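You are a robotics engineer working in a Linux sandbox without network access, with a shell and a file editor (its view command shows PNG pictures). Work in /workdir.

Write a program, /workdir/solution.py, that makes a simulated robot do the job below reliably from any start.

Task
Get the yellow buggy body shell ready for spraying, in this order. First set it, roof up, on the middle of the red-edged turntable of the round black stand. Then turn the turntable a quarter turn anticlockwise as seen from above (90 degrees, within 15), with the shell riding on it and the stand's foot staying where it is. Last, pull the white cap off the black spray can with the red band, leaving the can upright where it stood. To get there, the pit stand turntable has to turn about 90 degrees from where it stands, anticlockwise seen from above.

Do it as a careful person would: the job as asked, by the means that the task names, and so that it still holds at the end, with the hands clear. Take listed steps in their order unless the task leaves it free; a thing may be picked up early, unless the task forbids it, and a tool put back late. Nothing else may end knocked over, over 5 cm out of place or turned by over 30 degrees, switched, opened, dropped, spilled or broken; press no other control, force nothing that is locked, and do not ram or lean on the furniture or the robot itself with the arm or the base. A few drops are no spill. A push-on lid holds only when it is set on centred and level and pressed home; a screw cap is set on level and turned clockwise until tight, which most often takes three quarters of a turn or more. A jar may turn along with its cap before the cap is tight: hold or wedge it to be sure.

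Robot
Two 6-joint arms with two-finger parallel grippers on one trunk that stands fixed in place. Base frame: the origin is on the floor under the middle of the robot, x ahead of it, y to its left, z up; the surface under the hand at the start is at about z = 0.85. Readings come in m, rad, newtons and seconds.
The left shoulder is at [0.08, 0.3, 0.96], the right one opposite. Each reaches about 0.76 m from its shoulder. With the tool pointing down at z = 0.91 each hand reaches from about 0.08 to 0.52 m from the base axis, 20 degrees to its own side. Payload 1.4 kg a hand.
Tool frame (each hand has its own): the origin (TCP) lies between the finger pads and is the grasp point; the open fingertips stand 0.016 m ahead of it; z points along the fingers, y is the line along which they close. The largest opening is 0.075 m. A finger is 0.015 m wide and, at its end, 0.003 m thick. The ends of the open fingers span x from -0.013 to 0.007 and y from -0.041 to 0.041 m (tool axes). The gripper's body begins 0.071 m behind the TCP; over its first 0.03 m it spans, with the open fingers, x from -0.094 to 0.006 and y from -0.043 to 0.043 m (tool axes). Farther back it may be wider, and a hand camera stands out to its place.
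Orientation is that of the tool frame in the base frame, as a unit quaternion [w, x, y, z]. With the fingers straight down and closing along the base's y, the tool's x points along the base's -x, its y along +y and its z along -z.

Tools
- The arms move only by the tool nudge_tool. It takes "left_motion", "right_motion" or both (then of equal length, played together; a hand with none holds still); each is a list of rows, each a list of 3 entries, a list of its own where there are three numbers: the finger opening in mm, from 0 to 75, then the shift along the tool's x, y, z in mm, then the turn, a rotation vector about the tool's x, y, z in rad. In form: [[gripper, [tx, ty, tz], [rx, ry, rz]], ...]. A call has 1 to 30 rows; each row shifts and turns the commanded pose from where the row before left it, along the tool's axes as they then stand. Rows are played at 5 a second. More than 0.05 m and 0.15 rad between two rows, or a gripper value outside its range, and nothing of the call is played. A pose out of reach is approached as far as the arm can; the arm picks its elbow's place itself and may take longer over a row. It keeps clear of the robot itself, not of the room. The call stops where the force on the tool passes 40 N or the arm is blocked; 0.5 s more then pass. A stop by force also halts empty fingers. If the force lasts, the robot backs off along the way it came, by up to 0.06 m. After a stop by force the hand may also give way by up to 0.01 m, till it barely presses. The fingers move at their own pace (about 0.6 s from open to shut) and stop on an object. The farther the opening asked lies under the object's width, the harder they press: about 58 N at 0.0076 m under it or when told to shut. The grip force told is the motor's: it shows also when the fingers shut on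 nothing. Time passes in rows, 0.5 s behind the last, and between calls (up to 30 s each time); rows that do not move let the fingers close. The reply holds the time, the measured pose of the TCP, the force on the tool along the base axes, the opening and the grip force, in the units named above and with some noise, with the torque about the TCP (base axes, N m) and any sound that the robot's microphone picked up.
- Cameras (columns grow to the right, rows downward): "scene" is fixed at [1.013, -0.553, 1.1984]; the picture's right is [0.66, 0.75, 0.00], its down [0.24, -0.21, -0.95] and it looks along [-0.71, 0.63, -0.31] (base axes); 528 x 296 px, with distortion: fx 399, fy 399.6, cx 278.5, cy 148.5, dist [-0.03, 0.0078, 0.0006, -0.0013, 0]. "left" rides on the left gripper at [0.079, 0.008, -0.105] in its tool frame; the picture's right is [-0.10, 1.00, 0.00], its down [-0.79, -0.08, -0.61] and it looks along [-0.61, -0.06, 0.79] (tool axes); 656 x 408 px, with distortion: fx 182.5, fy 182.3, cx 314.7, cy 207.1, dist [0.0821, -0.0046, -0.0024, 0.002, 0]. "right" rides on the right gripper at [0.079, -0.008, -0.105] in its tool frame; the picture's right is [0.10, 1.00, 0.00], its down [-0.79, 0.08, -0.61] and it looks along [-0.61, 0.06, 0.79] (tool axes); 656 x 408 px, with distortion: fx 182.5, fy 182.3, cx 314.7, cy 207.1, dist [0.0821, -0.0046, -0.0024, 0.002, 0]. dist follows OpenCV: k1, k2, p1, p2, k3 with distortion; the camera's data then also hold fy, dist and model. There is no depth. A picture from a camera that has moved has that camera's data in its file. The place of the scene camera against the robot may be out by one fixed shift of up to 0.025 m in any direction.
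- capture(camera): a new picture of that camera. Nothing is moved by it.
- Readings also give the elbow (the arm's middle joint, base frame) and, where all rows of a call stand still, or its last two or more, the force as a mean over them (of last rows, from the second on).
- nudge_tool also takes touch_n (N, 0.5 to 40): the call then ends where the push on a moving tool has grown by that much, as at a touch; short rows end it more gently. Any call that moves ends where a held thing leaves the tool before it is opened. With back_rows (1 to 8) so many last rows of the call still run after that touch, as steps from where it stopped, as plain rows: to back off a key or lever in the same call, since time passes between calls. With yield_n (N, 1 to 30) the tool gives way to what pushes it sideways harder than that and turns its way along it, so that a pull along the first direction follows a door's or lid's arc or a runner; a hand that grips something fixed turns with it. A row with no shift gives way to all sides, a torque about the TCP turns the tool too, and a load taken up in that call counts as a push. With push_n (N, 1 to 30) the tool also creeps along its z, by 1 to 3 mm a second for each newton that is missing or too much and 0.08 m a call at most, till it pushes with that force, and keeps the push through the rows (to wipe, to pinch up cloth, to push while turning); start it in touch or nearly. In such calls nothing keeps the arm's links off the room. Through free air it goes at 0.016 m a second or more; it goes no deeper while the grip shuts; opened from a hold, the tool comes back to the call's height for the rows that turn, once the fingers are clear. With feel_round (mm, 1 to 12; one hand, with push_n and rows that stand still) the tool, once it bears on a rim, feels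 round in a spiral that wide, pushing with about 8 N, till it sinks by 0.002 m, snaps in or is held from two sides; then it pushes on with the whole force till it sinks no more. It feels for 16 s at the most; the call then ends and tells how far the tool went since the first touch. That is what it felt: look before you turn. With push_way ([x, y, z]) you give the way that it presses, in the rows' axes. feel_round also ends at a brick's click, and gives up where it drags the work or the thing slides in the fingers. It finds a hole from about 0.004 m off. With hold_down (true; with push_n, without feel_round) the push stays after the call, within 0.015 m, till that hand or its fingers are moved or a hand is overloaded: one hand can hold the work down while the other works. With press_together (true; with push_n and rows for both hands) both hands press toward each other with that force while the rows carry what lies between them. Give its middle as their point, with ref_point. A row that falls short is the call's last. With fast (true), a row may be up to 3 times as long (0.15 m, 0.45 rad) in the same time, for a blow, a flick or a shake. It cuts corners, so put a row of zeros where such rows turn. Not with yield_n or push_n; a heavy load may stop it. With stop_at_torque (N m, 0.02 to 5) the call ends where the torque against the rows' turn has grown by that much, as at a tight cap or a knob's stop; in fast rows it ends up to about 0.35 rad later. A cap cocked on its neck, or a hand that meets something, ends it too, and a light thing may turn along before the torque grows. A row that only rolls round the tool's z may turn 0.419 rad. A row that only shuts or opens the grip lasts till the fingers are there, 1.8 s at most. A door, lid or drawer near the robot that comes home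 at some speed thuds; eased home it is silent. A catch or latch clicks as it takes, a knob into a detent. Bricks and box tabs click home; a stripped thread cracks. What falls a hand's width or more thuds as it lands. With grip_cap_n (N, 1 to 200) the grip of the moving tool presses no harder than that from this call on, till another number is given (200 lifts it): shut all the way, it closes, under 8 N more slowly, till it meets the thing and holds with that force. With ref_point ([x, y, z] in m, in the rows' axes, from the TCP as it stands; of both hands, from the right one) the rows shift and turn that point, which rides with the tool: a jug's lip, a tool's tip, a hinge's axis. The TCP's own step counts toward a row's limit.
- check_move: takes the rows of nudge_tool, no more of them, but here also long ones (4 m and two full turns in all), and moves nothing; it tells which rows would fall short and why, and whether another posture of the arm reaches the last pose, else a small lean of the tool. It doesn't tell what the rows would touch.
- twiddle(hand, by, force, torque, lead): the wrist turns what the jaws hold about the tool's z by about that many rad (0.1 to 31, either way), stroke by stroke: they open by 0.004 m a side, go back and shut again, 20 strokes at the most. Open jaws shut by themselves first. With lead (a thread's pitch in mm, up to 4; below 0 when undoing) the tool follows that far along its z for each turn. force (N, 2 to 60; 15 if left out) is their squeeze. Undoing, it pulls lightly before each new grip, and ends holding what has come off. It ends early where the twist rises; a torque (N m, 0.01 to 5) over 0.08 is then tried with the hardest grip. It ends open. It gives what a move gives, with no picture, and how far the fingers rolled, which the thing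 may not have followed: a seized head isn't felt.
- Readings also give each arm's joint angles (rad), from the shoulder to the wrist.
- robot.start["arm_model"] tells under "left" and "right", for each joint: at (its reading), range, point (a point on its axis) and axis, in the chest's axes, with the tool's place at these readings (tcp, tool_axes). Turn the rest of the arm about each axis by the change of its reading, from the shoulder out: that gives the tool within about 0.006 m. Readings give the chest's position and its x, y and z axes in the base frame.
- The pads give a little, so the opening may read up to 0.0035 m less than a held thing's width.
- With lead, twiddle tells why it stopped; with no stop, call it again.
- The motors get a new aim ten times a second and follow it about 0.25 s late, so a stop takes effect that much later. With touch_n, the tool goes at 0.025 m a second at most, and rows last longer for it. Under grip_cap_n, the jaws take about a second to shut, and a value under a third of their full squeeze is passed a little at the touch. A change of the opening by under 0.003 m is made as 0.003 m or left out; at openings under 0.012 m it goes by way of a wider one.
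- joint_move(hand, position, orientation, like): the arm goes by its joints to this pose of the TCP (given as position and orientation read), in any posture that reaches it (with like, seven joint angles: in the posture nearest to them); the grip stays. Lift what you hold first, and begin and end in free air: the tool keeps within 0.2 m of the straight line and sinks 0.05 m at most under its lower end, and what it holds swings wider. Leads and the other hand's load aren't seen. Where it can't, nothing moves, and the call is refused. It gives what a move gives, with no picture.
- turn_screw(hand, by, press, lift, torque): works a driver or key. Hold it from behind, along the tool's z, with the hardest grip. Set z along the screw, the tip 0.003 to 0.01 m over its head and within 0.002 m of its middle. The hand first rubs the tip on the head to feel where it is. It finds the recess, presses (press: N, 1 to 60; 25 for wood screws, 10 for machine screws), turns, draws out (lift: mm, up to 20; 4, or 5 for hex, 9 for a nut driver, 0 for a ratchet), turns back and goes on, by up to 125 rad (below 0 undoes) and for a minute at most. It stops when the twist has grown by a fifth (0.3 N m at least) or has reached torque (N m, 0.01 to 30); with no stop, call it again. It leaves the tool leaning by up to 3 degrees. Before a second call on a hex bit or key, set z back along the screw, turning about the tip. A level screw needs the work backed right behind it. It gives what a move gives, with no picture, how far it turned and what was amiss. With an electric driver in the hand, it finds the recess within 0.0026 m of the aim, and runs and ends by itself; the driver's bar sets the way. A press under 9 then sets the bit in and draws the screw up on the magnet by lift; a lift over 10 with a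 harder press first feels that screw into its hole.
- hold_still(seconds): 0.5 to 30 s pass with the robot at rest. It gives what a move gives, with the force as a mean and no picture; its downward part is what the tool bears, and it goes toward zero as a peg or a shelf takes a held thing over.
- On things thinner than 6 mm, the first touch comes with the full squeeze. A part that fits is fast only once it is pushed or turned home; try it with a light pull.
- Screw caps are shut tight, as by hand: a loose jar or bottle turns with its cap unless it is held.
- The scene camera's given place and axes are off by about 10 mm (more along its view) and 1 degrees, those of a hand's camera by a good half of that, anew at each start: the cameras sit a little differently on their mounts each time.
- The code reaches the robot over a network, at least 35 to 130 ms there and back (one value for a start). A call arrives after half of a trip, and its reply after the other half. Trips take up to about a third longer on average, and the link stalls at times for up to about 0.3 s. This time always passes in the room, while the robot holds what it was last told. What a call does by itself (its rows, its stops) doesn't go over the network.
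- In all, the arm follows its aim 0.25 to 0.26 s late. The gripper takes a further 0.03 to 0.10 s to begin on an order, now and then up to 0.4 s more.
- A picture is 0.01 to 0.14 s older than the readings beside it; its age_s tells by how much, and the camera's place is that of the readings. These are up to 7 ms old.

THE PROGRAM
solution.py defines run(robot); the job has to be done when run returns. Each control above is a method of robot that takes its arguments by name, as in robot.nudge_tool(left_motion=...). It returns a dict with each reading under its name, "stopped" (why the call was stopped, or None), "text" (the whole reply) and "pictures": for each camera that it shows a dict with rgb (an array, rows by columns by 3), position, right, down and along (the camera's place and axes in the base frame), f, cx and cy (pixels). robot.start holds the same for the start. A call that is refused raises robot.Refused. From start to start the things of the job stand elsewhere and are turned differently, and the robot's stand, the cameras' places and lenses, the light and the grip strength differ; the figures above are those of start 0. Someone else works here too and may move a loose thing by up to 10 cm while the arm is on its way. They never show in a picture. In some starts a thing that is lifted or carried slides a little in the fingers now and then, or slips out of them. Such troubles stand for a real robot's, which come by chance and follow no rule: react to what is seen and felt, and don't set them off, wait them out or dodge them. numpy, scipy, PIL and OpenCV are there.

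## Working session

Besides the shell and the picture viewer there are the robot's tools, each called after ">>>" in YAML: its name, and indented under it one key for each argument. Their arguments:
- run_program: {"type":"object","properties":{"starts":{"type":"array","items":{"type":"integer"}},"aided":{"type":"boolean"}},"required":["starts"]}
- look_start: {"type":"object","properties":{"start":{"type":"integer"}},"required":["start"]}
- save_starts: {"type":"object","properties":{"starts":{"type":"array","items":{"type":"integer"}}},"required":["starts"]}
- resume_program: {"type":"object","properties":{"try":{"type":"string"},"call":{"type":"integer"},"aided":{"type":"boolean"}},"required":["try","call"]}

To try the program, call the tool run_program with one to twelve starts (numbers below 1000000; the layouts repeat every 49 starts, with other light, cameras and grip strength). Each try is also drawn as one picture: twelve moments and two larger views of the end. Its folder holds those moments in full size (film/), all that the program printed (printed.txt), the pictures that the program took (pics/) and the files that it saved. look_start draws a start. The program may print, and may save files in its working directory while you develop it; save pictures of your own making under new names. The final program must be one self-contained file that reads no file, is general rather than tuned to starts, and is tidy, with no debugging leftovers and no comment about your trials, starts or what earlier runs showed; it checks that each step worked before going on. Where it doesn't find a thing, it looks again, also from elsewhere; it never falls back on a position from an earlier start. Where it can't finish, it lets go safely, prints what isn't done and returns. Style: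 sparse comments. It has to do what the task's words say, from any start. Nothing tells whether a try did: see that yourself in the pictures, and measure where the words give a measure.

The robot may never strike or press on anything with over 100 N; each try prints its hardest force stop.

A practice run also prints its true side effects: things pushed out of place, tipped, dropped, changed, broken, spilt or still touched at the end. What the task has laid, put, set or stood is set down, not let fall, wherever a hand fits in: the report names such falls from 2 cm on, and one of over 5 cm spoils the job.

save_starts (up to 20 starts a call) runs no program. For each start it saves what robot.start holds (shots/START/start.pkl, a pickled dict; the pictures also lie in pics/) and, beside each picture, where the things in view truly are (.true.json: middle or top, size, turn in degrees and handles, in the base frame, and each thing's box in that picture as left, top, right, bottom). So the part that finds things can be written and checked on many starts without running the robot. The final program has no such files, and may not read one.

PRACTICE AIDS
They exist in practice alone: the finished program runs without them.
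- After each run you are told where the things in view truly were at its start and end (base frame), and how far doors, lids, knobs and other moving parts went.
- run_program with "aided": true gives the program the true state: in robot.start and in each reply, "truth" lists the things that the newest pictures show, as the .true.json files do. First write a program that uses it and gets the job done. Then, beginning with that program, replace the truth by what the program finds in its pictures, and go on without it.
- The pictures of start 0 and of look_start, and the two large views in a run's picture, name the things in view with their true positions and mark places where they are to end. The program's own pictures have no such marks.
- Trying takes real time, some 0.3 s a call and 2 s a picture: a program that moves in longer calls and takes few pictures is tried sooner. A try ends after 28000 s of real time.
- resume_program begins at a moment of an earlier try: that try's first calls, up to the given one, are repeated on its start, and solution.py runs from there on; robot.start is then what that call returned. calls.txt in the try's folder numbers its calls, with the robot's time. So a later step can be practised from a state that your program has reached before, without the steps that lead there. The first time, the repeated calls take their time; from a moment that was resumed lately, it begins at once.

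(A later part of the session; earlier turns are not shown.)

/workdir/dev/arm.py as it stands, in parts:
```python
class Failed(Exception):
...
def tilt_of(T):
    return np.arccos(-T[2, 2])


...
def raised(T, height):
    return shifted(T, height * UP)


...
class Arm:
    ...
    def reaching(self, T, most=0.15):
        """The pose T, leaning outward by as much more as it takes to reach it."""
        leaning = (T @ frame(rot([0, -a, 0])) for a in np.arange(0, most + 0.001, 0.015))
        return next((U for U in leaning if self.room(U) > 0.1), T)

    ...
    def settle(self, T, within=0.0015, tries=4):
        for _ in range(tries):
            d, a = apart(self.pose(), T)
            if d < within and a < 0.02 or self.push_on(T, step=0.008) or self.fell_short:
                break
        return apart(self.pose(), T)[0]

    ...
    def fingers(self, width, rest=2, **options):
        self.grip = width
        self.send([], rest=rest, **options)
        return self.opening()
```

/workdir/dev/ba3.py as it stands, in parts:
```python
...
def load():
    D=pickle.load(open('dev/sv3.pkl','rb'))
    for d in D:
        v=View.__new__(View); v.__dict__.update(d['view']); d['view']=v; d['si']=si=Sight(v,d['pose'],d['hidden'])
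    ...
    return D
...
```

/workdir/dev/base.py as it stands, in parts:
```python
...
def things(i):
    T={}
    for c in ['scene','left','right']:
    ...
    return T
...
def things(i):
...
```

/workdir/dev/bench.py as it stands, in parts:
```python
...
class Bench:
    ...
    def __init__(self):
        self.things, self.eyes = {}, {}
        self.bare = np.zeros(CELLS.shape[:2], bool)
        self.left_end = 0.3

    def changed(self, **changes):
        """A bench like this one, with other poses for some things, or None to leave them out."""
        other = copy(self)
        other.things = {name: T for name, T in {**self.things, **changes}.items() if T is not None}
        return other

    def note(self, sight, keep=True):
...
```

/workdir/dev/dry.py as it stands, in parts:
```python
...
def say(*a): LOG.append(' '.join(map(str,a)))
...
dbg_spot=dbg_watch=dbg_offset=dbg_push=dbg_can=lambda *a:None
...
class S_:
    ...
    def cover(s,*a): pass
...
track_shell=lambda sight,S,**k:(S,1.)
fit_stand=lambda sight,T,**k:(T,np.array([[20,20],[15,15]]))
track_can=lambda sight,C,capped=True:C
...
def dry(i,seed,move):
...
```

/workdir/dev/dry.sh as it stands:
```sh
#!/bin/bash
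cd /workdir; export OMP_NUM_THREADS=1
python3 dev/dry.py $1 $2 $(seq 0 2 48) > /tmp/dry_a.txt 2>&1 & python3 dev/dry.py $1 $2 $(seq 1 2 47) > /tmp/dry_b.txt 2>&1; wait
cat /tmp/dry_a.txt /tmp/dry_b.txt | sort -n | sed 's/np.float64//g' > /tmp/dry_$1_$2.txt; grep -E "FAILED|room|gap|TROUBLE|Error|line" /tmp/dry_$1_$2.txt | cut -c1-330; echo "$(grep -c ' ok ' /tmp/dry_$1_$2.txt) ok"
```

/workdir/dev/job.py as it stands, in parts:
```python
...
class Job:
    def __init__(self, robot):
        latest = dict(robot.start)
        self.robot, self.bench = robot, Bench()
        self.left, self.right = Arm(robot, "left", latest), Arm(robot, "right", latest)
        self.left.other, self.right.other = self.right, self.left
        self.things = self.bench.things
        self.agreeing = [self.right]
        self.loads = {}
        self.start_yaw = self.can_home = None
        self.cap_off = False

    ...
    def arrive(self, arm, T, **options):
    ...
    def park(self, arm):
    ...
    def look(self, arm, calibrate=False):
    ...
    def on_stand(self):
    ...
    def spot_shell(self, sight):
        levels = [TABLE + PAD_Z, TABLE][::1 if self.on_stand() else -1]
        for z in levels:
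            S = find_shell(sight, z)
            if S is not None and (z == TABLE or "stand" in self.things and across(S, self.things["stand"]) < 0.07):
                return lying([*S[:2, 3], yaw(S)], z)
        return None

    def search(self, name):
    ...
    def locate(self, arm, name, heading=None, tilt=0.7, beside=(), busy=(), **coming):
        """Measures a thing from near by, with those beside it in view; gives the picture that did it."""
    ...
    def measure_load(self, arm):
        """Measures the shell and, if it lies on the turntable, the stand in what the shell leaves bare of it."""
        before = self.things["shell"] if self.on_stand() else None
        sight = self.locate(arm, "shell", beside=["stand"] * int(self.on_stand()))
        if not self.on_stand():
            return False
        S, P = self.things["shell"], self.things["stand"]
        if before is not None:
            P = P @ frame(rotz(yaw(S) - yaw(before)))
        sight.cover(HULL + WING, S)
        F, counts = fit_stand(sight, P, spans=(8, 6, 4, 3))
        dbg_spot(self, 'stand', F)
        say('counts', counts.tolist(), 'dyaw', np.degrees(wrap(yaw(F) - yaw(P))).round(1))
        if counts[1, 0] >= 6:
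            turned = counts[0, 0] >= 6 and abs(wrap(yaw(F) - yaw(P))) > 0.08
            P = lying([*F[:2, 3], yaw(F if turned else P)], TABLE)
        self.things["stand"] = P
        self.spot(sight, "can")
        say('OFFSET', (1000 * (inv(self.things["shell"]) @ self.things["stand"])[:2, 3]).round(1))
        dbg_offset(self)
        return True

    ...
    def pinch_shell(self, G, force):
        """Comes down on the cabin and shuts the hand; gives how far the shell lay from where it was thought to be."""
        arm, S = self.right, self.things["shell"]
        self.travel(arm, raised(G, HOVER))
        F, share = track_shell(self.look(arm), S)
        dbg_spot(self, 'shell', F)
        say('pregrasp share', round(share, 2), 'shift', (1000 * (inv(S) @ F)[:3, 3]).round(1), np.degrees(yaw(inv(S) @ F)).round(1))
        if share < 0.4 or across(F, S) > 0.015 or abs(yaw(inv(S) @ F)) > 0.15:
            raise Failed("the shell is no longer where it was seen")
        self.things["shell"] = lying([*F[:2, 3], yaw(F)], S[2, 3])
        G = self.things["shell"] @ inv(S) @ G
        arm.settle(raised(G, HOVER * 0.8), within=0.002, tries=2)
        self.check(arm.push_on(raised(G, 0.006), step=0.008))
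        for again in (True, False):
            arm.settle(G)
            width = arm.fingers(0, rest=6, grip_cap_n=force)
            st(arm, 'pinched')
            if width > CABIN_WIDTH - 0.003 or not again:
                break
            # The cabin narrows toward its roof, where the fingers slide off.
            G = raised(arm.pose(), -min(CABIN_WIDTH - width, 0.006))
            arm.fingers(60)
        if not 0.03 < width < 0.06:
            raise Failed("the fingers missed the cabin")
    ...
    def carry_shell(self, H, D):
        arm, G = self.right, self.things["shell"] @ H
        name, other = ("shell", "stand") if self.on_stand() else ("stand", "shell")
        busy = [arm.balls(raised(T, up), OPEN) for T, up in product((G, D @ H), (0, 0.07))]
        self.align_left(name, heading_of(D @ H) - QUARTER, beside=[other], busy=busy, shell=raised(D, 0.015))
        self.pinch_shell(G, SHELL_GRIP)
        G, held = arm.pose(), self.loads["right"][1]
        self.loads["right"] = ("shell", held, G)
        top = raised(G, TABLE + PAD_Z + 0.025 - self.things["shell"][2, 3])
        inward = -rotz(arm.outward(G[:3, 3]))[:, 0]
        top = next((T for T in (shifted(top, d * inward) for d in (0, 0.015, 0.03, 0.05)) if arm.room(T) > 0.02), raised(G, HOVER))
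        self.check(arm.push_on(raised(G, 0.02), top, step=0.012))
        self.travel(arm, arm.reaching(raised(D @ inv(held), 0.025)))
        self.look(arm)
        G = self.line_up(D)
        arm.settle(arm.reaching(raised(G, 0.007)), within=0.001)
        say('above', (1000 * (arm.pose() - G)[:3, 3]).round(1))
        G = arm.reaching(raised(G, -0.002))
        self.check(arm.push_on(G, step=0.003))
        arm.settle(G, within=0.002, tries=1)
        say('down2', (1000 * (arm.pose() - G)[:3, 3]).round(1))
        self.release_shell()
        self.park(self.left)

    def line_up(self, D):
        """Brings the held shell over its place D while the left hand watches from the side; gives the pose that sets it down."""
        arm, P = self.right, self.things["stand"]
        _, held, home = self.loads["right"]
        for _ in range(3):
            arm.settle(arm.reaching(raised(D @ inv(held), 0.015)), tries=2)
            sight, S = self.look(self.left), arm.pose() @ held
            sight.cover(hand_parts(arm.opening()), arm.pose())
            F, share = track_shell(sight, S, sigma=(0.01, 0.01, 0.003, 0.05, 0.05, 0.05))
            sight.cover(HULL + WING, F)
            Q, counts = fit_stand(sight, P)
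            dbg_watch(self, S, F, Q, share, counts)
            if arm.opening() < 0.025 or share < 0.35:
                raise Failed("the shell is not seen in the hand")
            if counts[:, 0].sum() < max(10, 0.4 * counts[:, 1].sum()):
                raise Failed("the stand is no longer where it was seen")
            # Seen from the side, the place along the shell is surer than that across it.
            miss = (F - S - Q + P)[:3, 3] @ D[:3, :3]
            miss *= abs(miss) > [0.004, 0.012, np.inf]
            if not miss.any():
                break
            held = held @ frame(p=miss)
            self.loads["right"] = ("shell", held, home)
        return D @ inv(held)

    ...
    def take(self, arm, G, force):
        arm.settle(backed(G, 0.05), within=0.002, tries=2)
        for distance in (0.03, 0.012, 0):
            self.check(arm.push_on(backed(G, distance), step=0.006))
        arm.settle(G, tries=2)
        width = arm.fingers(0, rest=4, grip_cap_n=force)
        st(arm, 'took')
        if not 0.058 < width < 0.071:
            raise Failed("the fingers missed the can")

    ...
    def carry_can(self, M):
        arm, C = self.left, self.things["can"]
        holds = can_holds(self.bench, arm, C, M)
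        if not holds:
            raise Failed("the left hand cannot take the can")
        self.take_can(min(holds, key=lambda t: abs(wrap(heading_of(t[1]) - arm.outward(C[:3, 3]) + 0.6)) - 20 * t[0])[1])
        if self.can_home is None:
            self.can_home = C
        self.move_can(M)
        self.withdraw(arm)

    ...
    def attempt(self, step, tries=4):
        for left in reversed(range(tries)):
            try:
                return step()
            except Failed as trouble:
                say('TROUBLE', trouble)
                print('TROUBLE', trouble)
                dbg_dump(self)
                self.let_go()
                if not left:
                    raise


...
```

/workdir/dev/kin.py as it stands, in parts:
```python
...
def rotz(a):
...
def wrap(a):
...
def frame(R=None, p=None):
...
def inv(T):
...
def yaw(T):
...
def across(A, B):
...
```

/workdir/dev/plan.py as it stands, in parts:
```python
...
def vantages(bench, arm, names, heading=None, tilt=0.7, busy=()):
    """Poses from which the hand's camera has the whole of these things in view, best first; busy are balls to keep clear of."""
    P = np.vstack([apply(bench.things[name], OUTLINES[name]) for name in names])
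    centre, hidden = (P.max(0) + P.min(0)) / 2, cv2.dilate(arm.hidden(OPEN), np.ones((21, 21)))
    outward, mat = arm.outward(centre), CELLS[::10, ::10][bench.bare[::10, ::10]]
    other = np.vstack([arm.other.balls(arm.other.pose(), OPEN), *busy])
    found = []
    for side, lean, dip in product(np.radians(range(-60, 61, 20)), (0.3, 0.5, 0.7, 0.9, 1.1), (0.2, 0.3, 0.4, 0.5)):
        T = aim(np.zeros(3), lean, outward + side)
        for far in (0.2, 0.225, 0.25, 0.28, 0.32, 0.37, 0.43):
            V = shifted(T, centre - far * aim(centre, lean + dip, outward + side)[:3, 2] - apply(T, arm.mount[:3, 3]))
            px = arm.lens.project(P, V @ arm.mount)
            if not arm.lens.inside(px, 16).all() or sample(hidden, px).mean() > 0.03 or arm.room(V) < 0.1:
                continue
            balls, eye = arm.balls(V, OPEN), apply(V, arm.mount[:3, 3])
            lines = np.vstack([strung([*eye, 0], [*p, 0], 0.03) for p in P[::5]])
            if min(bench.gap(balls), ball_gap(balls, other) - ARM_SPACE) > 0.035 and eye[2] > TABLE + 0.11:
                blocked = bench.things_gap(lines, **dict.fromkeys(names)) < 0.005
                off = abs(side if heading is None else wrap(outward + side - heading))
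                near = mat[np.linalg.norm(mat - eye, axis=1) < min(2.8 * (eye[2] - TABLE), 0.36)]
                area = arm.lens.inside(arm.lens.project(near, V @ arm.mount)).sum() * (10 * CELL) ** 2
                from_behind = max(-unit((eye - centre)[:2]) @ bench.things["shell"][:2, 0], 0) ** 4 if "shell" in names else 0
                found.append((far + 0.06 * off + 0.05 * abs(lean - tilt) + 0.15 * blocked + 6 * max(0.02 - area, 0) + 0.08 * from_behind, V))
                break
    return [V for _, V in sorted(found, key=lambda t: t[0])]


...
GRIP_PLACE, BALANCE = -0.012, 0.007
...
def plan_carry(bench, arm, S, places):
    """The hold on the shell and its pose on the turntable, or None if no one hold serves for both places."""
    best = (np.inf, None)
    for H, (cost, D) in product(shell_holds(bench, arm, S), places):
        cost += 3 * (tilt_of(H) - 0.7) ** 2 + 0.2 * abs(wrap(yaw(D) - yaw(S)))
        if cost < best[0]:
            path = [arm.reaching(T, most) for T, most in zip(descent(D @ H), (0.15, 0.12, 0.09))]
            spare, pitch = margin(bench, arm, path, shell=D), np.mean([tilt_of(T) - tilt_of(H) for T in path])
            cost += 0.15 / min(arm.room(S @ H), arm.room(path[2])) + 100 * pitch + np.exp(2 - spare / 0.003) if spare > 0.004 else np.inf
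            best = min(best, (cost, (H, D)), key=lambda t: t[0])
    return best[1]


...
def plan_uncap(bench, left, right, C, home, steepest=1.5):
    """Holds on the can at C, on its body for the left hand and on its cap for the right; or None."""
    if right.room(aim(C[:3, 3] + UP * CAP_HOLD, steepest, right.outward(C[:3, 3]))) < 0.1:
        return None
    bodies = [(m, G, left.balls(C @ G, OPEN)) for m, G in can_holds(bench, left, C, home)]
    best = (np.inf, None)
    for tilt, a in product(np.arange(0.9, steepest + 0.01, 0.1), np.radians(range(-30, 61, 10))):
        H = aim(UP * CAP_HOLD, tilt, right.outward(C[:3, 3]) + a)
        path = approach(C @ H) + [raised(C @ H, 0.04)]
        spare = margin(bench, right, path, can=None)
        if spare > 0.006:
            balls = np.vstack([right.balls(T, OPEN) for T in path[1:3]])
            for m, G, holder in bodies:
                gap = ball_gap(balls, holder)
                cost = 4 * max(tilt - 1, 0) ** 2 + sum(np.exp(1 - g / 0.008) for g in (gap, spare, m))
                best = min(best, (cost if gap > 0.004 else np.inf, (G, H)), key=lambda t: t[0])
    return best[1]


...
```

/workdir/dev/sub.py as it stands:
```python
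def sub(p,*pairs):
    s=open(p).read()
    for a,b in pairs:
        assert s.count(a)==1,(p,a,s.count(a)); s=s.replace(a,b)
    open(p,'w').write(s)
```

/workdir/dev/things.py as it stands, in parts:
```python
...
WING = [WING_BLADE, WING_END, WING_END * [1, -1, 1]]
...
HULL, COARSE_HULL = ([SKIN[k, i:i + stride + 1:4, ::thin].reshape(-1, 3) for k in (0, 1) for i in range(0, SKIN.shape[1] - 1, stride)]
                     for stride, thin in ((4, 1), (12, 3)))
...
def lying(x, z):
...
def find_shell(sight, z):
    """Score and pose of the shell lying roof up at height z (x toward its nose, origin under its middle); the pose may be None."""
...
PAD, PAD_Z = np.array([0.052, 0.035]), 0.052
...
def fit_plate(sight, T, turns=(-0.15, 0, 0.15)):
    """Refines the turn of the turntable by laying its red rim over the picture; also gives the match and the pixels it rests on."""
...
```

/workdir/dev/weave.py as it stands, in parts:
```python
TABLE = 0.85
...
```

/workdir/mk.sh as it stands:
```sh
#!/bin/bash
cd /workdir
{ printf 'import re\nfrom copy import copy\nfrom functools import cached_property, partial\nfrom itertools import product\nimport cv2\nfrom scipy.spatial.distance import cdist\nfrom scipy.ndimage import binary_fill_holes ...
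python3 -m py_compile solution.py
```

```bash
cd /workdir && python3 -c "
import numpy as np
np.set_printoptions(precision=2,suppress=True,linewidth=200,threshold=10000)
R=np.vstack([np.load('dev/sh0.npy'),np.load('dev/sh1.npy')])
print(len(R))
ok=np.isfinite(R[:,6])
print('found',ok.mean(),'err>8mm',(R[ok,6]>8).sum(),'yaw>8',(abs(R[ok,7])>8).sum())
d=R[:,4]-R[:,5]
print('right-wrong level score pct',np.percentile(d[ok],[0,2,5,10,25,50,75]))
print(R[(d<0.1)][:, [0,1,2,3,4,5,6,7]])
print(R[ok&((R[:,6]>8)|(abs(R[:,7])>8))])
"
```

```text
150
found 0.8933333333333333 err>8mm 26 yaw>8 2
right-wrong level score pct [-0.02  0.03  0.1   0.19  0.29  0.42  0.51]
[[  14.      1.    141.29    0.45    1.2     1.2      nan     nan]
 [ 183.      1.    104.39    0.21    1.29    1.2     5.88    0.93]
 [ 186.      1.    -26.33    0.45    1.2     1.2      nan     nan]
 [ 266.      0.     30.87    0.39    1.2     1.2      nan     nan]
 [ 644.      1.    148.59    0.44    1.2     1.2      nan     nan]
 [ 724.      1.    131.01    0.42    1.2     1.21     nan     nan]
 [ 791.      1.   -178.91    0.32    1.2     1.31     nan     nan]
 [ 802.      1.   -177.8     0.21    1.2     1.2      nan     nan]
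 [ 809.      1.    162.48    0.29    1.2     1.2      nan     nan]
 [ 814.      1.    -10.72    0.47    1.27    1.2    10.76   -1.68]
 [ 816.      1.    -21.78    0.39    1.29    1.31   24.93   -8.18]
 [ 127.      1.     -9.83    0.49    1.2     1.2      nan     nan]
 [ 188.      1.    -26.94    0.47    1.2     1.2      nan     nan]
 [ 264.      1.      2.78    0.2     1.21    1.2     4.98   -0.04]
 [ 282.      1.    147.83    0.45    1.21    1.2     4.8     6.9 ]
 [ 578.      1.    161.55    0.44    1.2     1.2      nan     nan]
 [ 664.      1.    144.23    0.48    1.2     1.2      nan     nan]
 [ 722.      1.    142.57    0.43    1.2     1.2      nan     nan]
 [ 740.      1.    158.38    0.49    1.2     1.2      nan     nan]
 [ 790.      1.    162.71    0.25    1.27    1.2     4.68    0.39]
 [ 792.      1.    162.68    0.37    1.2     1.2      nan     nan]
 [ 797.      1.    162.76    0.38    1.2     1.2      nan     nan]
 [ 806.      1.   -179.64    0.26    1.24    1.2     2.21    0.11]]
[[ 270.      0.    -55.04    0.37    1.44    1.2     8.01   -0.13    3.66]
 [ 286.      1.    139.17    0.49    1.46    1.2     9.65  155.05    5.16]
 [ 472.      0.     54.79    0.39    1.66    1.2    14.54   -0.13    8.54]
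 [ 474.      0.     62.57    0.45    1.62    1.2    16.34    0.63   10.5 ]
 [ 653.      0.     -8.2     0.38    1.67    1.2    15.82    0.61    9.24]
 [ 670.      0.     23.7     0.45    1.69    1.2    13.28    1.41    6.71]
 [ 689.      1.    -26.47    0.2     1.66    1.2    12.5    -0.59    6.81]
 [ 754.      1.    -69.53    0.19    1.52    1.2    17.79    2.02    4.89]
 [ 760.      1.    -99.4     0.23    1.56    1.2    13.59    1.16   10.64]
 [ 764.      0.    131.71    0.22    1.79    1.2    16.82    0.17    5.77]
 [ 814.      1.    -10.72    0.47    1.27    1.2    10.76   -1.68   10.78]
 [ 816.      1.    -21.78    0.39    1.29    1.31   24.93   -8.18   11.76]
 [ 121.      1.    104.63    0.22    1.37    1.2     8.52    1.17    6.62]
 [ 191.      0.   -126.35    0.5     1.61    1.2    11.88    0.6     9.84]
 [ 462.      0.     84.19    0.41    1.68    1.2     8.3    -0.54    8.5 ]
 [ 471.      0.     30.38    0.49    1.69    1.2    14.76   -0.1     5.51]
 [ 473.      0.     54.23    0.43    1.76    1.2    11.65   -0.68    4.93]
 [ 575.      1.    -58.76    0.19    1.66    1.2     9.41   -1.86    4.81]
 [ 680.      0.    163.05    0.25    1.35    1.2     8.22   -1.     10.64]
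 [ 685.      0.    -23.04    0.45    1.72    1.2    14.54   -0.19    5.37]
 [ 691.      1.   -116.57    0.24    1.47    1.2    12.73    0.67   10.58]
 [ 748.      0.     60.5     0.19    1.5     1.24   13.28    0.03   10.52]
 [ 753.      1.    -13.34    0.19    1.59    1.2    13.5    -0.18    9.62]
 [ 755.      1.   -119.57    0.22    1.61    1.2    13.35   -0.35    3.28]
 [ 766.      0.   -173.37    0.17    1.39    1.2    14.11   -0.59   16.19]
 [ 824.      0.     23.12    0.44    1.66    1.2     9.71    1.67    5.97]]
```

```bash
cd /workdir && cat > /tmp/e1.py <<'EOF'
exec(open('/workdir/dev/sub.py').read())
sub('/workdir/dev/job.py',
("self.start_yaw = self.can_home = None","self.start_yaw = self.seat = self.can_home = None"),
('''        levels = [TABLE + PAD_Z, TABLE][::1 if self.on_stand() else -1]
        for z in levels:
            S = find_shell(sight, z)
            if S is not None and (z == TABLE or "stand" in self.things and across(S, self.things["stand"]) < 0.07):
                return lying([*S[:2, 3], yaw(S)], z)
        return None
''','''        """The shell on the mat or on the turntable, whichever fits the picture better."""
        best, known, P = (0, None), self.things.get("shell"), self.things.get("stand")
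        for z, likely in zip([TABLE + PAD_Z, TABLE][::1 if self.on_stand() else -1], (0.1, 0)):
            if best[0] < 1.55 and (z == TABLE or P is not None):
                score, S = find_shell(sight, z)
                if S is not None and (z == TABLE or across(S, P) < 0.13) and score + likely > best[0]:
                    best = (score + likely, lying([*S[:2, 3], yaw(S)], z))
        if best[1] is None and known is not None:
            return self.follow_shell(sight, 0.45)
        return best[1]

    def follow_shell(self, sight, least):
        """The shell's pose if the picture shows it about where it is thought to be, or else None."""
        S = self.things["shell"]
        F, share = track_shell(sight, S)
        say('follow share', round(share, 2), 'shift', (1000 * (inv(S) @ F)[:3, 3]).round(1), np.degrees(yaw(inv(S) @ F)).round(1))
        if share < least or across(F, S) > 0.015 or abs(yaw(inv(S) @ F)) > 0.15:
            return None
        return lying([*F[:2, 3], yaw(F)], S[2, 3])
'''),
('''        before = self.things["shell"] if self.on_stand() else None
        sight = self.locate(arm, "shell", beside=["stand"] * int(self.on_stand()))
        if not self.on_stand():
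            return False
        S, P = self.things["shell"], self.things["stand"]
        if before is not None:
            P = P @ frame(rotz(yaw(S) - yaw(before)))
        sight.cover(HULL + WING, S)
        F, counts = fit_stand(sight, P, spans=(8, 6, 4, 3))
        dbg_spot(self, 'stand', F)
        say('counts', counts.tolist(), 'dyaw', np.degrees(wrap(yaw(F) - yaw(P))).round(1))
        if counts[1, 0] >= 6:
            turned = counts[0, 0] >= 6 and abs(wrap(yaw(F) - yaw(P))) > 0.08
            P = lying([*F[:2, 3], yaw(F if turned else P)], TABLE)
        self.things["stand"] = P
''','''        sight = self.locate(arm, "shell", beside=["stand"] * int(self.on_stand()))
        if not self.on_stand():
            return False
        S, P = self.things["shell"], self.things["stand"]
        turn = yaw(P) if self.seat is None else yaw(S) - self.seat
        sight.cover(HULL + WING, S)
        guesses = [lying([*T[:2, 3], turn], TABLE) for T in (P, S @ frame(p=[-BALANCE, 0, 0]))]
        F, counts = max((fit_stand(sight, T, (8, 6, 4, 3)) for T in guesses), key=lambda fit: fit[1][:, 0].sum())
        P = lying([*F[:2, 3], turn], TABLE) if counts[1, 0] >= 6 else guesses[0]
        F, match, area = fit_plate(sight, P)
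        more = yaw(inv(P) @ F)
        dbg_spot(self, 'stand', P)
        say('counts', counts.tolist(), 'dyaw', np.degrees(more).round(1), 'match', round(match, 2), round(area))
        if match > 0.75 and area > 40:
            P = P @ frame(rotz(more if abs(more) > 0.1 else more / 2))
        self.things["stand"], self.seat = P, yaw(S) - yaw(P)
'''),
('''        F, share = track_shell(self.look(arm), S)
        dbg_spot(self, 'shell', F)
        say('pregrasp share', round(share, 2), 'shift', (1000 * (inv(S) @ F)[:3, 3]).round(1), np.degrees(yaw(inv(S) @ F)).round(1))
        if share < 0.4 or across(F, S) > 0.015 or abs(yaw(inv(S) @ F)) > 0.15:
            raise Failed("the shell is no longer where it was seen")
        self.things["shell"] = lying([*F[:2, 3], yaw(F)], S[2, 3])
        G = self.things["shell"] @ inv(S) @ G
''','''        F = self.follow_shell(self.look(arm), 0.4)
        dbg_spot(self, 'shell', F)
        if F is None:
            raise Failed("the shell is no longer where it was seen")
        self.things["shell"], self.seat, G = F, None, F @ inv(S) @ G
'''),
('''"""Comes down on the cabin and shuts the hand; gives how far the shell lay from where it was thought to be."""''','''"""Comes down on the cabin and shuts the hand."""'''),
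('''            arm.settle(G)
            width = arm.fingers(0, rest=6''','''            self.arrive(arm, G)
            width = arm.fingers(0, rest=6'''),
('''        arm.settle(arm.reaching(raised(G, 0.007)), within=0.001)
''','''        if arm.settle(arm.reaching(raised(G, 0.007)), within=0.001) > 0.005:
            self.park(self.left)
            self.arrive(arm, arm.reaching(raised(G, 0.007)))
'''),
('''        arm.settle(G, within=0.002, tries=1)
        say('down2\'''','''        self.arrive(arm, G, within=0.002, tries=1)
        say('down2\''''),
('''            # Seen from the side, the place along the shell is surer than that across it.
            miss = (F - S - Q + P)[:3, 3] @ D[:3, :3]
            miss *= abs(miss) > [0.004, 0.012, np.inf]
            if not miss.any():
                break
            held = held @ frame(p=miss)
''','''            # A place across the line of sight is surer than one along it.
            axes = rotz(np.arctan2(*(S - sight.pose)[1::-1, 3]))
            miss = (F - S - Q + P)[:3, 3] @ axes
            miss *= abs(miss) > [0.014, 0.004, np.inf]
            if not miss.any():
                break
            held = held @ frame(p=axes @ miss @ D[:3, :3])
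'''),
('''        arm.settle(G, tries=2)
        width = arm.fingers(0, rest=4''','''        self.arrive(arm, G, tries=2)
        width = arm.fingers(0, rest=4'''),
('''        for left in reversed(range(tries)):
            try:
                return step()''','''        for failures in range(tries):
            self.bench.doubt = min(failures, 1)
            try:
                return step()'''),
("                if not left:\n","                if failures == tries - 1:\n"),
("+ 0.6)) - 20 * t[0])[1])","+ 0.6)) - 20 * t[0] + 0.5 * self.bench.whim())[1])"),
)
sub('/workdir/dev/bench.py',
('''        self.left_end = 0.3

''','''        self.left_end = 0.3
        self.doubt, self.random = 0, np.random.default_rng(0)

    def whim(self):
        """A random cost that makes plans come out differently after a failure."""
        return self.doubt * self.random.random()

'''))
sub('/workdir/dev/plan.py',
("found.append((far + 0.06 * off + 0.05 * abs(lean - tilt) + 0.15 * blocked + 6 * max(0.02 - area, 0) + 0.08 * from_behind, V))",
 "cost = far + 0.06 * off + 0.05 * abs(lean - tilt) + 0.15 * blocked + 6 * max(0.02 - area, 0) + 0.08 * from_behind\n                found.append((cost + 0.05 * bench.whim(), V))"),
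("cost += 3 * (tilt_of(H) - 0.7) ** 2 + 0.2 * abs(wrap(yaw(D) - yaw(S)))","cost += 3 * (tilt_of(H) - 0.7) ** 2 + 0.2 * abs(wrap(yaw(D) - yaw(S))) + 0.5 * bench.whim()"),
("for g in (gap, spare, m))\n","for g in (gap, spare, m)) + 0.7 * bench.whim()\n"),
)
sub('/workdir/dev/dry.py',
("fit_stand=lambda sight,T,**k:(T,np.array([[20,20],[15,15]]))","fit_stand=lambda sight,T,*a,**k:(T,np.array([[20,20],[15,15]]))\nfit_plate=lambda sight,T,*a,**k:(T,.9,100)"))
EOF
python3 /tmp/e1.py && ./mk.sh job && dev/dry.sh 1 -
```

```text
9  ok 166s cpu 9 gap ((-0.006), 'left', ['attempt', 'survey']) ['plan None drag']
15  ok 158s cpu 8 gap ((0.002), 'left', ['attempt', 'survey']) 
27  ok 144s cpu 6 room ((-0.004), 'left', ['attempt', 'survey'], 148, array([0.479, 0.431, 0.929]), 1) 
49 ok
```

>>> run_program:
  starts: [113,120,108,116,125,100]
  aided: true

```text
start 113: the program ran to its end; ended at 208 s after 118 calls; force stops 0; side effects: none; picture: runs/035_start113/film.png
truly, at the start (base frame, m): buggy body shell middle [0.524, -0.259, 0.872], turned -110.0 degrees; pit stand top top [0.52, 0.0, 0.902], turned -90.0 degrees; pit stand turntable middle [0.52, 0.0, 0.897], turned to -0.0 degrees (shut 0.0, open 360.0); red spray paint can middle [0.439, 0.251, 0.939], turned -129.0 degrees; lid middle [0.439, 0.251, 1.023], turned -129.0 degrees; kitchen scale tare button middle [0.654, 0.235, 0.869], slid to -0.0 (shut 0.0, open 0.002); kitchen scale middle [0.74, 0.29, 0.859], turned -90.0 degrees; pliers middle [0.638, 0.058, 0.858], turned -84.0 degrees; steering knuckle middle [0.688, -0.308, 0.877], turned to -0.0 degrees (shut -25.0, open 25.0); front suspension arm middle [0.686, -0.336, 0.875], turned to -0.1 degrees (shut -2.0, open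 11.0); ribbed front wheel middle [0.688, -0.302, 0.877], turned -3.0 degrees; pit stand middle [0.52, 0.0, 0.871], turned -90.0 degrees; front suspension arm middle [0.688, -0.413, 0.875], turned to -0.1 degrees (shut -2.0, open 11.0); ribbed front wheel middle [0.69, -0.45, 0.877], turned 0.0 degrees; tie rod middle [0.705, -0.418, 0.877], slid to -0.0 (shut -0.007, open 0.007); drag link middle [0.728, -0.392, 0.879], slid to -0.0 (shut -0.006, open 0.006)
truly, at the end (base frame, m): buggy body shell middle [0.527, -0.002, 0.924], turned 48.0 degrees; pit stand top top [0.52, 0.0, 0.902], turned -1.0 degrees; pit stand turntable middle [0.52, 0.0, 0.897], turned to 88.5 degrees (shut 0.0, open 360.0); red spray paint can middle [0.439, 0.251, 0.939], turned -129.0 degrees; lid middle [0.44, -0.131, 0.876], turned 171.0 degrees; kitchen scale tare button middle [0.654, 0.235, 0.869], slid to -0.0 (shut 0.0, open 0.002); front suspension arm middle [0.686, -0.336, 0.875], turned to -0.1 degrees (shut -2.0, open 11.0); steering knuckle middle [0.688, -0.308, 0.877], turned to -0.0 degrees (shut -25.0, open 25.0); ribbed front wheel middle [0.688, -0.302, 0.877], turned -3.0 degrees; front suspension arm middle [0.688, -0.413, 0.875], turned to -0.1 degrees (shut -2.0, open 11.0); ribbed front wheel middle [0.69, -0.45, 0.877], turned 0.0 degrees; tie rod middle [0.705, -0.418, 0.877], slid to -0.0 (shut -0.007, open 0.007)
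truly, parts that move: pit stand turntable turns from 0 (shut) to 360 (open) degrees: -0 at the start, -0.3 to 88.5 on the way, 88.5 at the end; kitchen scale tare button slides from 0 (shut) to 2 (open) mm: -0 at the start, -0 to -0 on the way, -0 at the end; steering knuckle turns from -25 (shut) to 25 (open) degrees: -0 at the start, -0 to -0 on the way, -0 at the end; front suspension arm turns from -2 (shut) to 11 (open) degrees: -0.1 at the start, -0.1 to -0.1 on the way, -0.1 at the end; front suspension arm turns from -2 (shut) to 11 (open) degrees: -0.1 at the start, -0.1 to -0.1 on the way, -0.1 at the end; tie rod slides from -7 (shut) to 7 (open) mm: -0 at the start, -0 to -0 on the way, -0 at the end; drag link slides from -6 (shut) to 6 (open) mm: -0 at the start, -0 to -0 on the way, -0 at the end; servo horn turns from -30 (shut) to 30 (open) degrees: -0 at the start, -0 to -0 on the way, -0 at the end

start 120: the program ran to its end; ended at 293 s after 171 calls; force stops 0; side effects: none; picture: runs/035_start120/film.png
truly, at the start (base frame, m): buggy body shell middle [0.567, -0.354, 0.872], turned 135.0 degrees; pit stand top top [0.62, 0.0, 0.902], turned -90.0 degrees; pit stand turntable middle [0.62, 0.0, 0.897], turned to -0.0 degrees (shut 0.0, open 360.0); red spray paint can middle [0.522, 0.157, 0.939], turned -155.0 degrees; lid middle [0.522, 0.157, 1.023], turned -155.0 degrees; pit stand middle [0.62, 0.0, 0.871], turned -90.0 degrees; pliers middle [0.738, 0.058, 0.858], turned -84.0 degrees; kitchen scale middle [0.84, 0.29, 0.859], turned -90.0 degrees
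truly, at the end (base frame, m): buggy body shell middle [0.616, 0.004, 0.924], turned -125.0 degrees; pit stand top top [0.62, 0.0, 0.902], turned 3.0 degrees; pit stand turntable middle [0.62, 0.0, 0.897], turned to 92.9 degrees (shut 0.0, open 360.0); red spray paint can middle [0.522, 0.157, 0.939], turned -155.0 degrees; lid middle [0.52, -0.099, 0.876], turned 163.0 degrees
truly, parts that move: pit stand turntable turns from 0 (shut) to 360 (open) degrees: -0 at the start, -2.8 to 92.9 on the way, 92.9 at the end; front suspension arm turns from -2 (shut) to 11 (open) degrees: -0.1 at the start, -0.1 to -0.1 on the way, -0.1 at the end; front suspension arm turns from -2 (shut) to 11 (open) degrees: -0.1 at the start, -0.1 to -0.1 on the way, -0.1 at the end; tie rod slides from -7 (shut) to 7 (open) mm: -0 at the start, -0 to -0 on the way, -0 at the end; steering knuckle turns from -25 (shut) to 25 (open) degrees: -0 at the start, -0 to -0 on the way, -0 at the end; battery strap turns from 0 (shut) to 115 (open) degrees: -0 at the start, -0 to -0 on the way, -0 at the end; servo tester knob turns from -70 (shut) to 70 (open) degrees: -0 at the start, -0 to -0 on the way, -0 at the end; servo tester switch slides from 0 (shut) to 8 (open) mm: 0 at the start, 0 to 0 on the way, 0 at the end

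start 108: the program ran to its end; ended at 246 s after 135 calls; force stops 0; side effects: none; picture: runs/035_start108/film.png
truly, at the start (base frame, m): buggy body shell middle [0.544, -0.255, 0.872], turned -172.0 degrees; pit stand top top [0.57, -0.05, 0.902], turned -90.0 degrees; pit stand turntable middle [0.57, -0.05, 0.897], turned to -0.0 degrees (shut 0.0, open 360.0); red spray paint can middle [0.501, 0.094, 0.939], turned -168.0 degrees; lid middle [0.501, 0.094, 1.023], turned -168.0 degrees; pit stand middle [0.57, -0.05, 0.871], turned -90.0 degrees; kitchen scale tare button middle [0.704, 0.185, 0.869], slid to -0.0 (shut 0.0, open 0.002); ribbed front wheel middle [0.738, -0.352, 0.877], turned -3.0 degrees; front suspension arm middle [0.736, -0.386, 0.875], turned to -0.1 degrees (shut -2.0, open 11.0); front suspension arm middle [0.738, -0.463, 0.875], turned to -0.1 degrees (shut -2.0, open 11.0); steering bellcrank middle [0.764, -0.414, 0.872], turned to -0.0 degrees (shut -25.0, open 25.0); kitchen scale middle [0.79, 0.24, 0.859], turned -90.0 degrees; ribbed front wheel middle [0.74, -0.5, 0.877], turned 0.0 degrees; pliers middle [0.688, 0.008, 0.858], turned -84.0 degrees; servo tester switch middle [0.772, -0.161, 0.868], slid to 0.0 (shut 0.0, open 0.008); servo tester knob middle [0.789, -0.165, 0.872], turned to -0.0 degrees (shut -70.0, open 70.0)
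truly, at the end (base frame, m): buggy body shell middle [0.575, -0.054, 0.924], turned 54.0 degrees; pit stand top top [0.57, -0.05, 0.902], turned 4.0 degrees; pit stand turntable middle [0.57, -0.05, 0.897], turned to 94.4 degrees (shut 0.0, open 360.0); red spray paint can middle [0.501, 0.094, 0.939], turned -168.0 degrees; lid middle [0.485, -0.16, 0.876], turned 139.0 degrees
truly, parts that move: pit stand turntable turns from 0 (shut) to 360 (open) degrees: -0 at the start, -0.7 to 94.4 on the way, 94.4 at the end; kitchen scale tare button slides from 0 (shut) to 2 (open) mm: -0 at the start, -0 to -0 on the way, -0 at the end; front suspension arm turns from -2 (shut) to 11 (open) degrees: -0.1 at the start, -0.1 to -0.1 on the way, -0.1 at the end; front suspension arm turns from -2 (shut) to 11 (open) degrees: -0.1 at the start, -0.1 to -0.1 on the way, -0.1 at the end; steering bellcrank turns from -25 (shut) to 25 (open) degrees: -0 at the start, -0 to -0 on the way, -0 at the end; servo tester switch slides from 0 (shut) to 8 (open) mm: 0 at the start, 0 to 0 on the way, 0 at the end; servo tester knob turns from -70 (shut) to 70 (open) degrees: -0 at the start, -0 to -0 on the way, -0 at the end; steering knuckle turns from -25 (shut) to 25 (open) degrees: -0 at the start, -0 to -0 on the way, -0 at the end

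start 116: the program ran to its end; ended at 285 s after 181 calls; force stops 0; side effects: none; picture: runs/035_start116/film.png
truly, at the start (base frame, m): buggy body shell middle [0.63, -0.175, 0.872], turned 50.0 degrees; pit stand top top [0.62, 0.1, 0.902], turned -90.0 degrees; pit stand turntable middle [0.62, 0.1, 0.897], turned to -0.0 degrees (shut 0.0, open 360.0); red spray paint can middle [0.501, 0.294, 0.939], turned 144.0 degrees; lid middle [0.501, 0.294, 1.023], turned 144.0 degrees; pit stand middle [0.62, 0.1, 0.871], turned -90.0 degrees; front suspension arm middle [0.788, -0.313, 0.875], turned to -0.1 degrees (shut -2.0, open 11.0); front suspension arm middle [0.786, -0.236, 0.875], turned to -0.1 degrees (shut -2.0, open 11.0); steering knuckle middle [0.79, -0.34, 0.877], turned to -0.0 degrees (shut -25.0, open 25.0); ribbed front wheel middle [0.79, -0.35, 0.877], turned 0.0 degrees; ribbed front wheel middle [0.788, -0.202, 0.877], turned -3.0 degrees; steering bellcrank middle [0.815, -0.284, 0.872], turned to -0.0 degrees (shut -25.0, open 25.0); steering bellcrank middle [0.814, -0.264, 0.872], turned to -0.0 degrees (shut -25.0, open 25.0); pliers middle [0.738, 0.158, 0.858], turned -84.0 degrees
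truly, at the end (base frame, m): buggy body shell middle [0.614, 0.106, 0.924], turned -132.0 degrees; pit stand top top [0.62, 0.1, 0.902], turned -3.0 degrees; pit stand turntable middle [0.62, 0.1, 0.897], turned to 86.5 degrees (shut 0.0, open 360.0); red spray paint can middle [0.508, 0.303, 0.939], turned 144.0 degrees
truly, parts that move: pit stand turntable turns from 0 (shut) to 360 (open) degrees: -0 at the start, -0.8 to 86.5 on the way, 86.5 at the end; front suspension arm turns from -2 (shut) to 11 (open) degrees: -0.1 at the start, -0.1 to -0.1 on the way, -0.1 at the end; front suspension arm turns from -2 (shut) to 11 (open) degrees: -0.1 at the start, -0.1 to -0.1 on the way, -0.1 at the end; steering knuckle turns from -25 (shut) to 25 (open) degrees: -0 at the start, -0 to -0 on the way, -0 at the end; steering bellcrank turns from -25 (shut) to 25 (open) degrees: -0 at the start, -0 to -0 on the way, -0 at the end; steering bellcrank turns from -25 (shut) to 25 (open) degrees: -0 at the start, -0 to -0 on the way, -0 at the end; servo tester switch slides from 0 (shut) to 8 (open) mm: 0 at the start, 0 to 0 on the way, 0 at the end; servo tester knob turns from -70 (shut) to 70 (open) degrees: -0 at the start, -0 to -0 on the way, -0 at the end

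start 125: the program ran to its end; ended at 210 s after 127 calls; force stops 0; side effects: none; picture: runs/035_start125/film.png
truly, at the start (base frame, m): buggy body shell middle [0.48, -0.265, 0.872], turned -112.0 degrees; pit stand top top [0.52, -0.05, 0.902], turned -90.0 degrees; pit stand turntable middle [0.52, -0.05, 0.897], turned to -0.0 degrees (shut 0.0, open 360.0); red spray paint can middle [0.416, 0.213, 0.939], turned -22.0 degrees; lid middle [0.416, 0.213, 1.023], turned -22.0 degrees; kitchen scale tare button middle [0.654, 0.185, 0.869], slid to -0.0 (shut 0.0, open 0.002); kitchen scale middle [0.74, 0.24, 0.859], turned -90.0 degrees; pliers middle [0.638, 0.008, 0.858], turned -84.0 degrees; pit stand middle [0.52, -0.05, 0.871], turned -90.0 degrees; front suspension arm middle [0.686, -0.386, 0.875], turned to -0.1 degrees (shut -2.0, open 11.0); ribbed front wheel middle [0.688, -0.352, 0.877], turned -3.0 degrees; tie rod middle [0.702, -0.381, 0.877], slid to -0.0 (shut -0.007, open 0.007); servo lead middle [0.763, -0.384, 0.872]
truly, at the end (base frame, m): buggy body shell middle [0.525, -0.052, 0.924], turned 47.0 degrees; pit stand top top [0.52, -0.05, 0.902], turned -2.0 degrees; pit stand turntable middle [0.52, -0.05, 0.897], turned to 88.4 degrees (shut 0.0, open 360.0); red spray paint can middle [0.417, 0.213, 0.939], turned -22.0 degrees; lid middle [0.442, -0.175, 0.876], turned -91.0 degrees; pit stand middle [0.52, -0.05, 0.871], turned -90.0 degrees; ribbed front wheel middle [0.688, -0.352, 0.877], turned -3.0 degrees; kitchen scale tare button middle [0.654, 0.185, 0.869], slid to -0.0 (shut 0.0, open 0.002); front suspension arm middle [0.686, -0.386, 0.875], turned to -0.1 degrees (shut -2.0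, open 11.0)
truly, parts that move: pit stand turntable turns from 0 (shut) to 360 (open) degrees: -0 at the start, -0 to 88.4 on the way, 88.4 at the end; kitchen scale tare button slides from 0 (shut) to 2 (open) mm: -0 at the start, -0 to -0 on the way, -0 at the end; front suspension arm turns from -2 (shut) to 11 (open) degrees: -0.1 at the start, -0.1 to -0.1 on the way, -0.1 at the end; tie rod slides from -7 (shut) to 7 (open) mm: -0 at the start, -0 to -0 on the way, -0 at the end; servo tester switch slides from 0 (shut) to 8 (open) mm: 0 at the start, 0 to 0 on the way, 0 at the end; servo tester knob turns from -70 (shut) to 70 (open) degrees: -0 at the start, -0 to -0 on the way, -0 at the end; front suspension arm turns from -2 (shut) to 11 (open) degrees: -0.1 at the start, -0.1 to -0.1 on the way, -0.1 at the end; front suspension arm turns from -2 (shut) to 11 (open) degrees: -0.1 at the start, -0.1 to -0.1 on the way, -0.1 at the end

start 100: the program ran to its end; ended at 200 s after 116 calls; force stops 0; side effects: none; picture: runs/035_start100/film.png
truly, at the start (base frame, m): buggy body shell middle [0.538, -0.158, 0.872], turned -94.0 degrees; pit stand top top [0.52, 0.0, 0.902], turned -90.0 degrees; pit stand turntable middle [0.52, 0.0, 0.897], turned to -0.0 degrees (shut 0.0, open 360.0); red spray paint can middle [0.468, 0.209, 0.939], turned -73.0 degrees; lid middle [0.468, 0.209, 1.023], turned -73.0 degrees; ribbed front wheel middle [0.688, -0.302, 0.877], turned -3.0 degrees; front suspension arm middle [0.686, -0.336, 0.875], turned to -0.1 degrees (shut -2.0, open 11.0); front suspension arm middle [0.688, -0.413, 0.875], turned to -0.1 degrees (shut -2.0, open 11.0); pit stand middle [0.52, 0.0, 0.871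], turned -90.0 degrees; steering bellcrank middle [0.714, -0.364, 0.872], turned to -0.0 degrees (shut -25.0, open 25.0); steering bellcrank middle [0.715, -0.384, 0.872], turned to -0.0 degrees (shut -25.0, open 25.0); ribbed front wheel middle [0.69, -0.45, 0.877], turned 0.0 degrees; kitchen scale tare button middle [0.654, 0.235, 0.869], slid to -0.0 (shut 0.0, open 0.002); servo lead middle [0.763, -0.334, 0.872]; servo tester switch middle [0.722, -0.111, 0.868], slid to 0.0 (shut 0.0, open 0.008); servo plug middle [0.769, -0.343, 0.867], turned 88.0 degrees
truly, at the end (base frame, m): buggy body shell middle [0.523, -0.006, 0.924], turned 46.0 degrees; pit stand top top [0.52, 0.0, 0.902], turned -4.0 degrees; pit stand turntable middle [0.52, 0.0, 0.897], turned to 86.2 degrees (shut 0.0, open 360.0); red spray paint can middle [0.469, 0.209, 0.939], turned -73.0 degrees; lid middle [0.434, -0.114, 0.876], turned -117.0 degrees; kitchen scale tare button middle [0.654, 0.235, 0.869], slid to -0.0 (shut 0.0, open 0.002); front suspension arm middle [0.686, -0.336, 0.875], turned to -0.1 degrees (shut -2.0, open 11.0); ribbed front wheel middle [0.688, -0.302, 0.877], turned -3.0 degrees; front suspension arm middle [0.688, -0.413, 0.875], turned to -0.1 degrees (shut -2.0, open 11.0); ribbed front wheel middle [0.69, -0.45, 0.877], turned 0.0 degrees
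truly, parts that move: pit stand turntable turns from 0 (shut) to 360 (open) degrees: -0 at the start, -0.8 to 86.2 on the way, 86.2 at the end; front suspension arm turns from -2 (shut) to 11 (open) degrees: -0.1 at the start, -0.1 to -0.1 on the way, -0.1 at the end; front suspension arm turns from -2 (shut) to 11 (open) degrees: -0.1 at the start, -0.1 to -0.1 on the way, -0.1 at the end; steering bellcrank turns from -25 (shut) to 25 (open) degrees: -0 at the start, -0 to -0 on the way, -0 at the end; steering bellcrank turns from -25 (shut) to 25 (open) degrees: -0 at the start, -0 to -0 on the way, -0 at the end; kitchen scale tare button slides from 0 (shut) to 2 (open) mm: -0 at the start, -0 to -0 on the way, -0 at the end; servo tester switch slides from 0 (shut) to 8 (open) mm: 0 at the start, 0 to 0 on the way, 0 at the end; servo tester knob turns from -70 (shut) to 70 (open) degrees: -0 at the start, -0 to -0 on the way, -0 at the end
```

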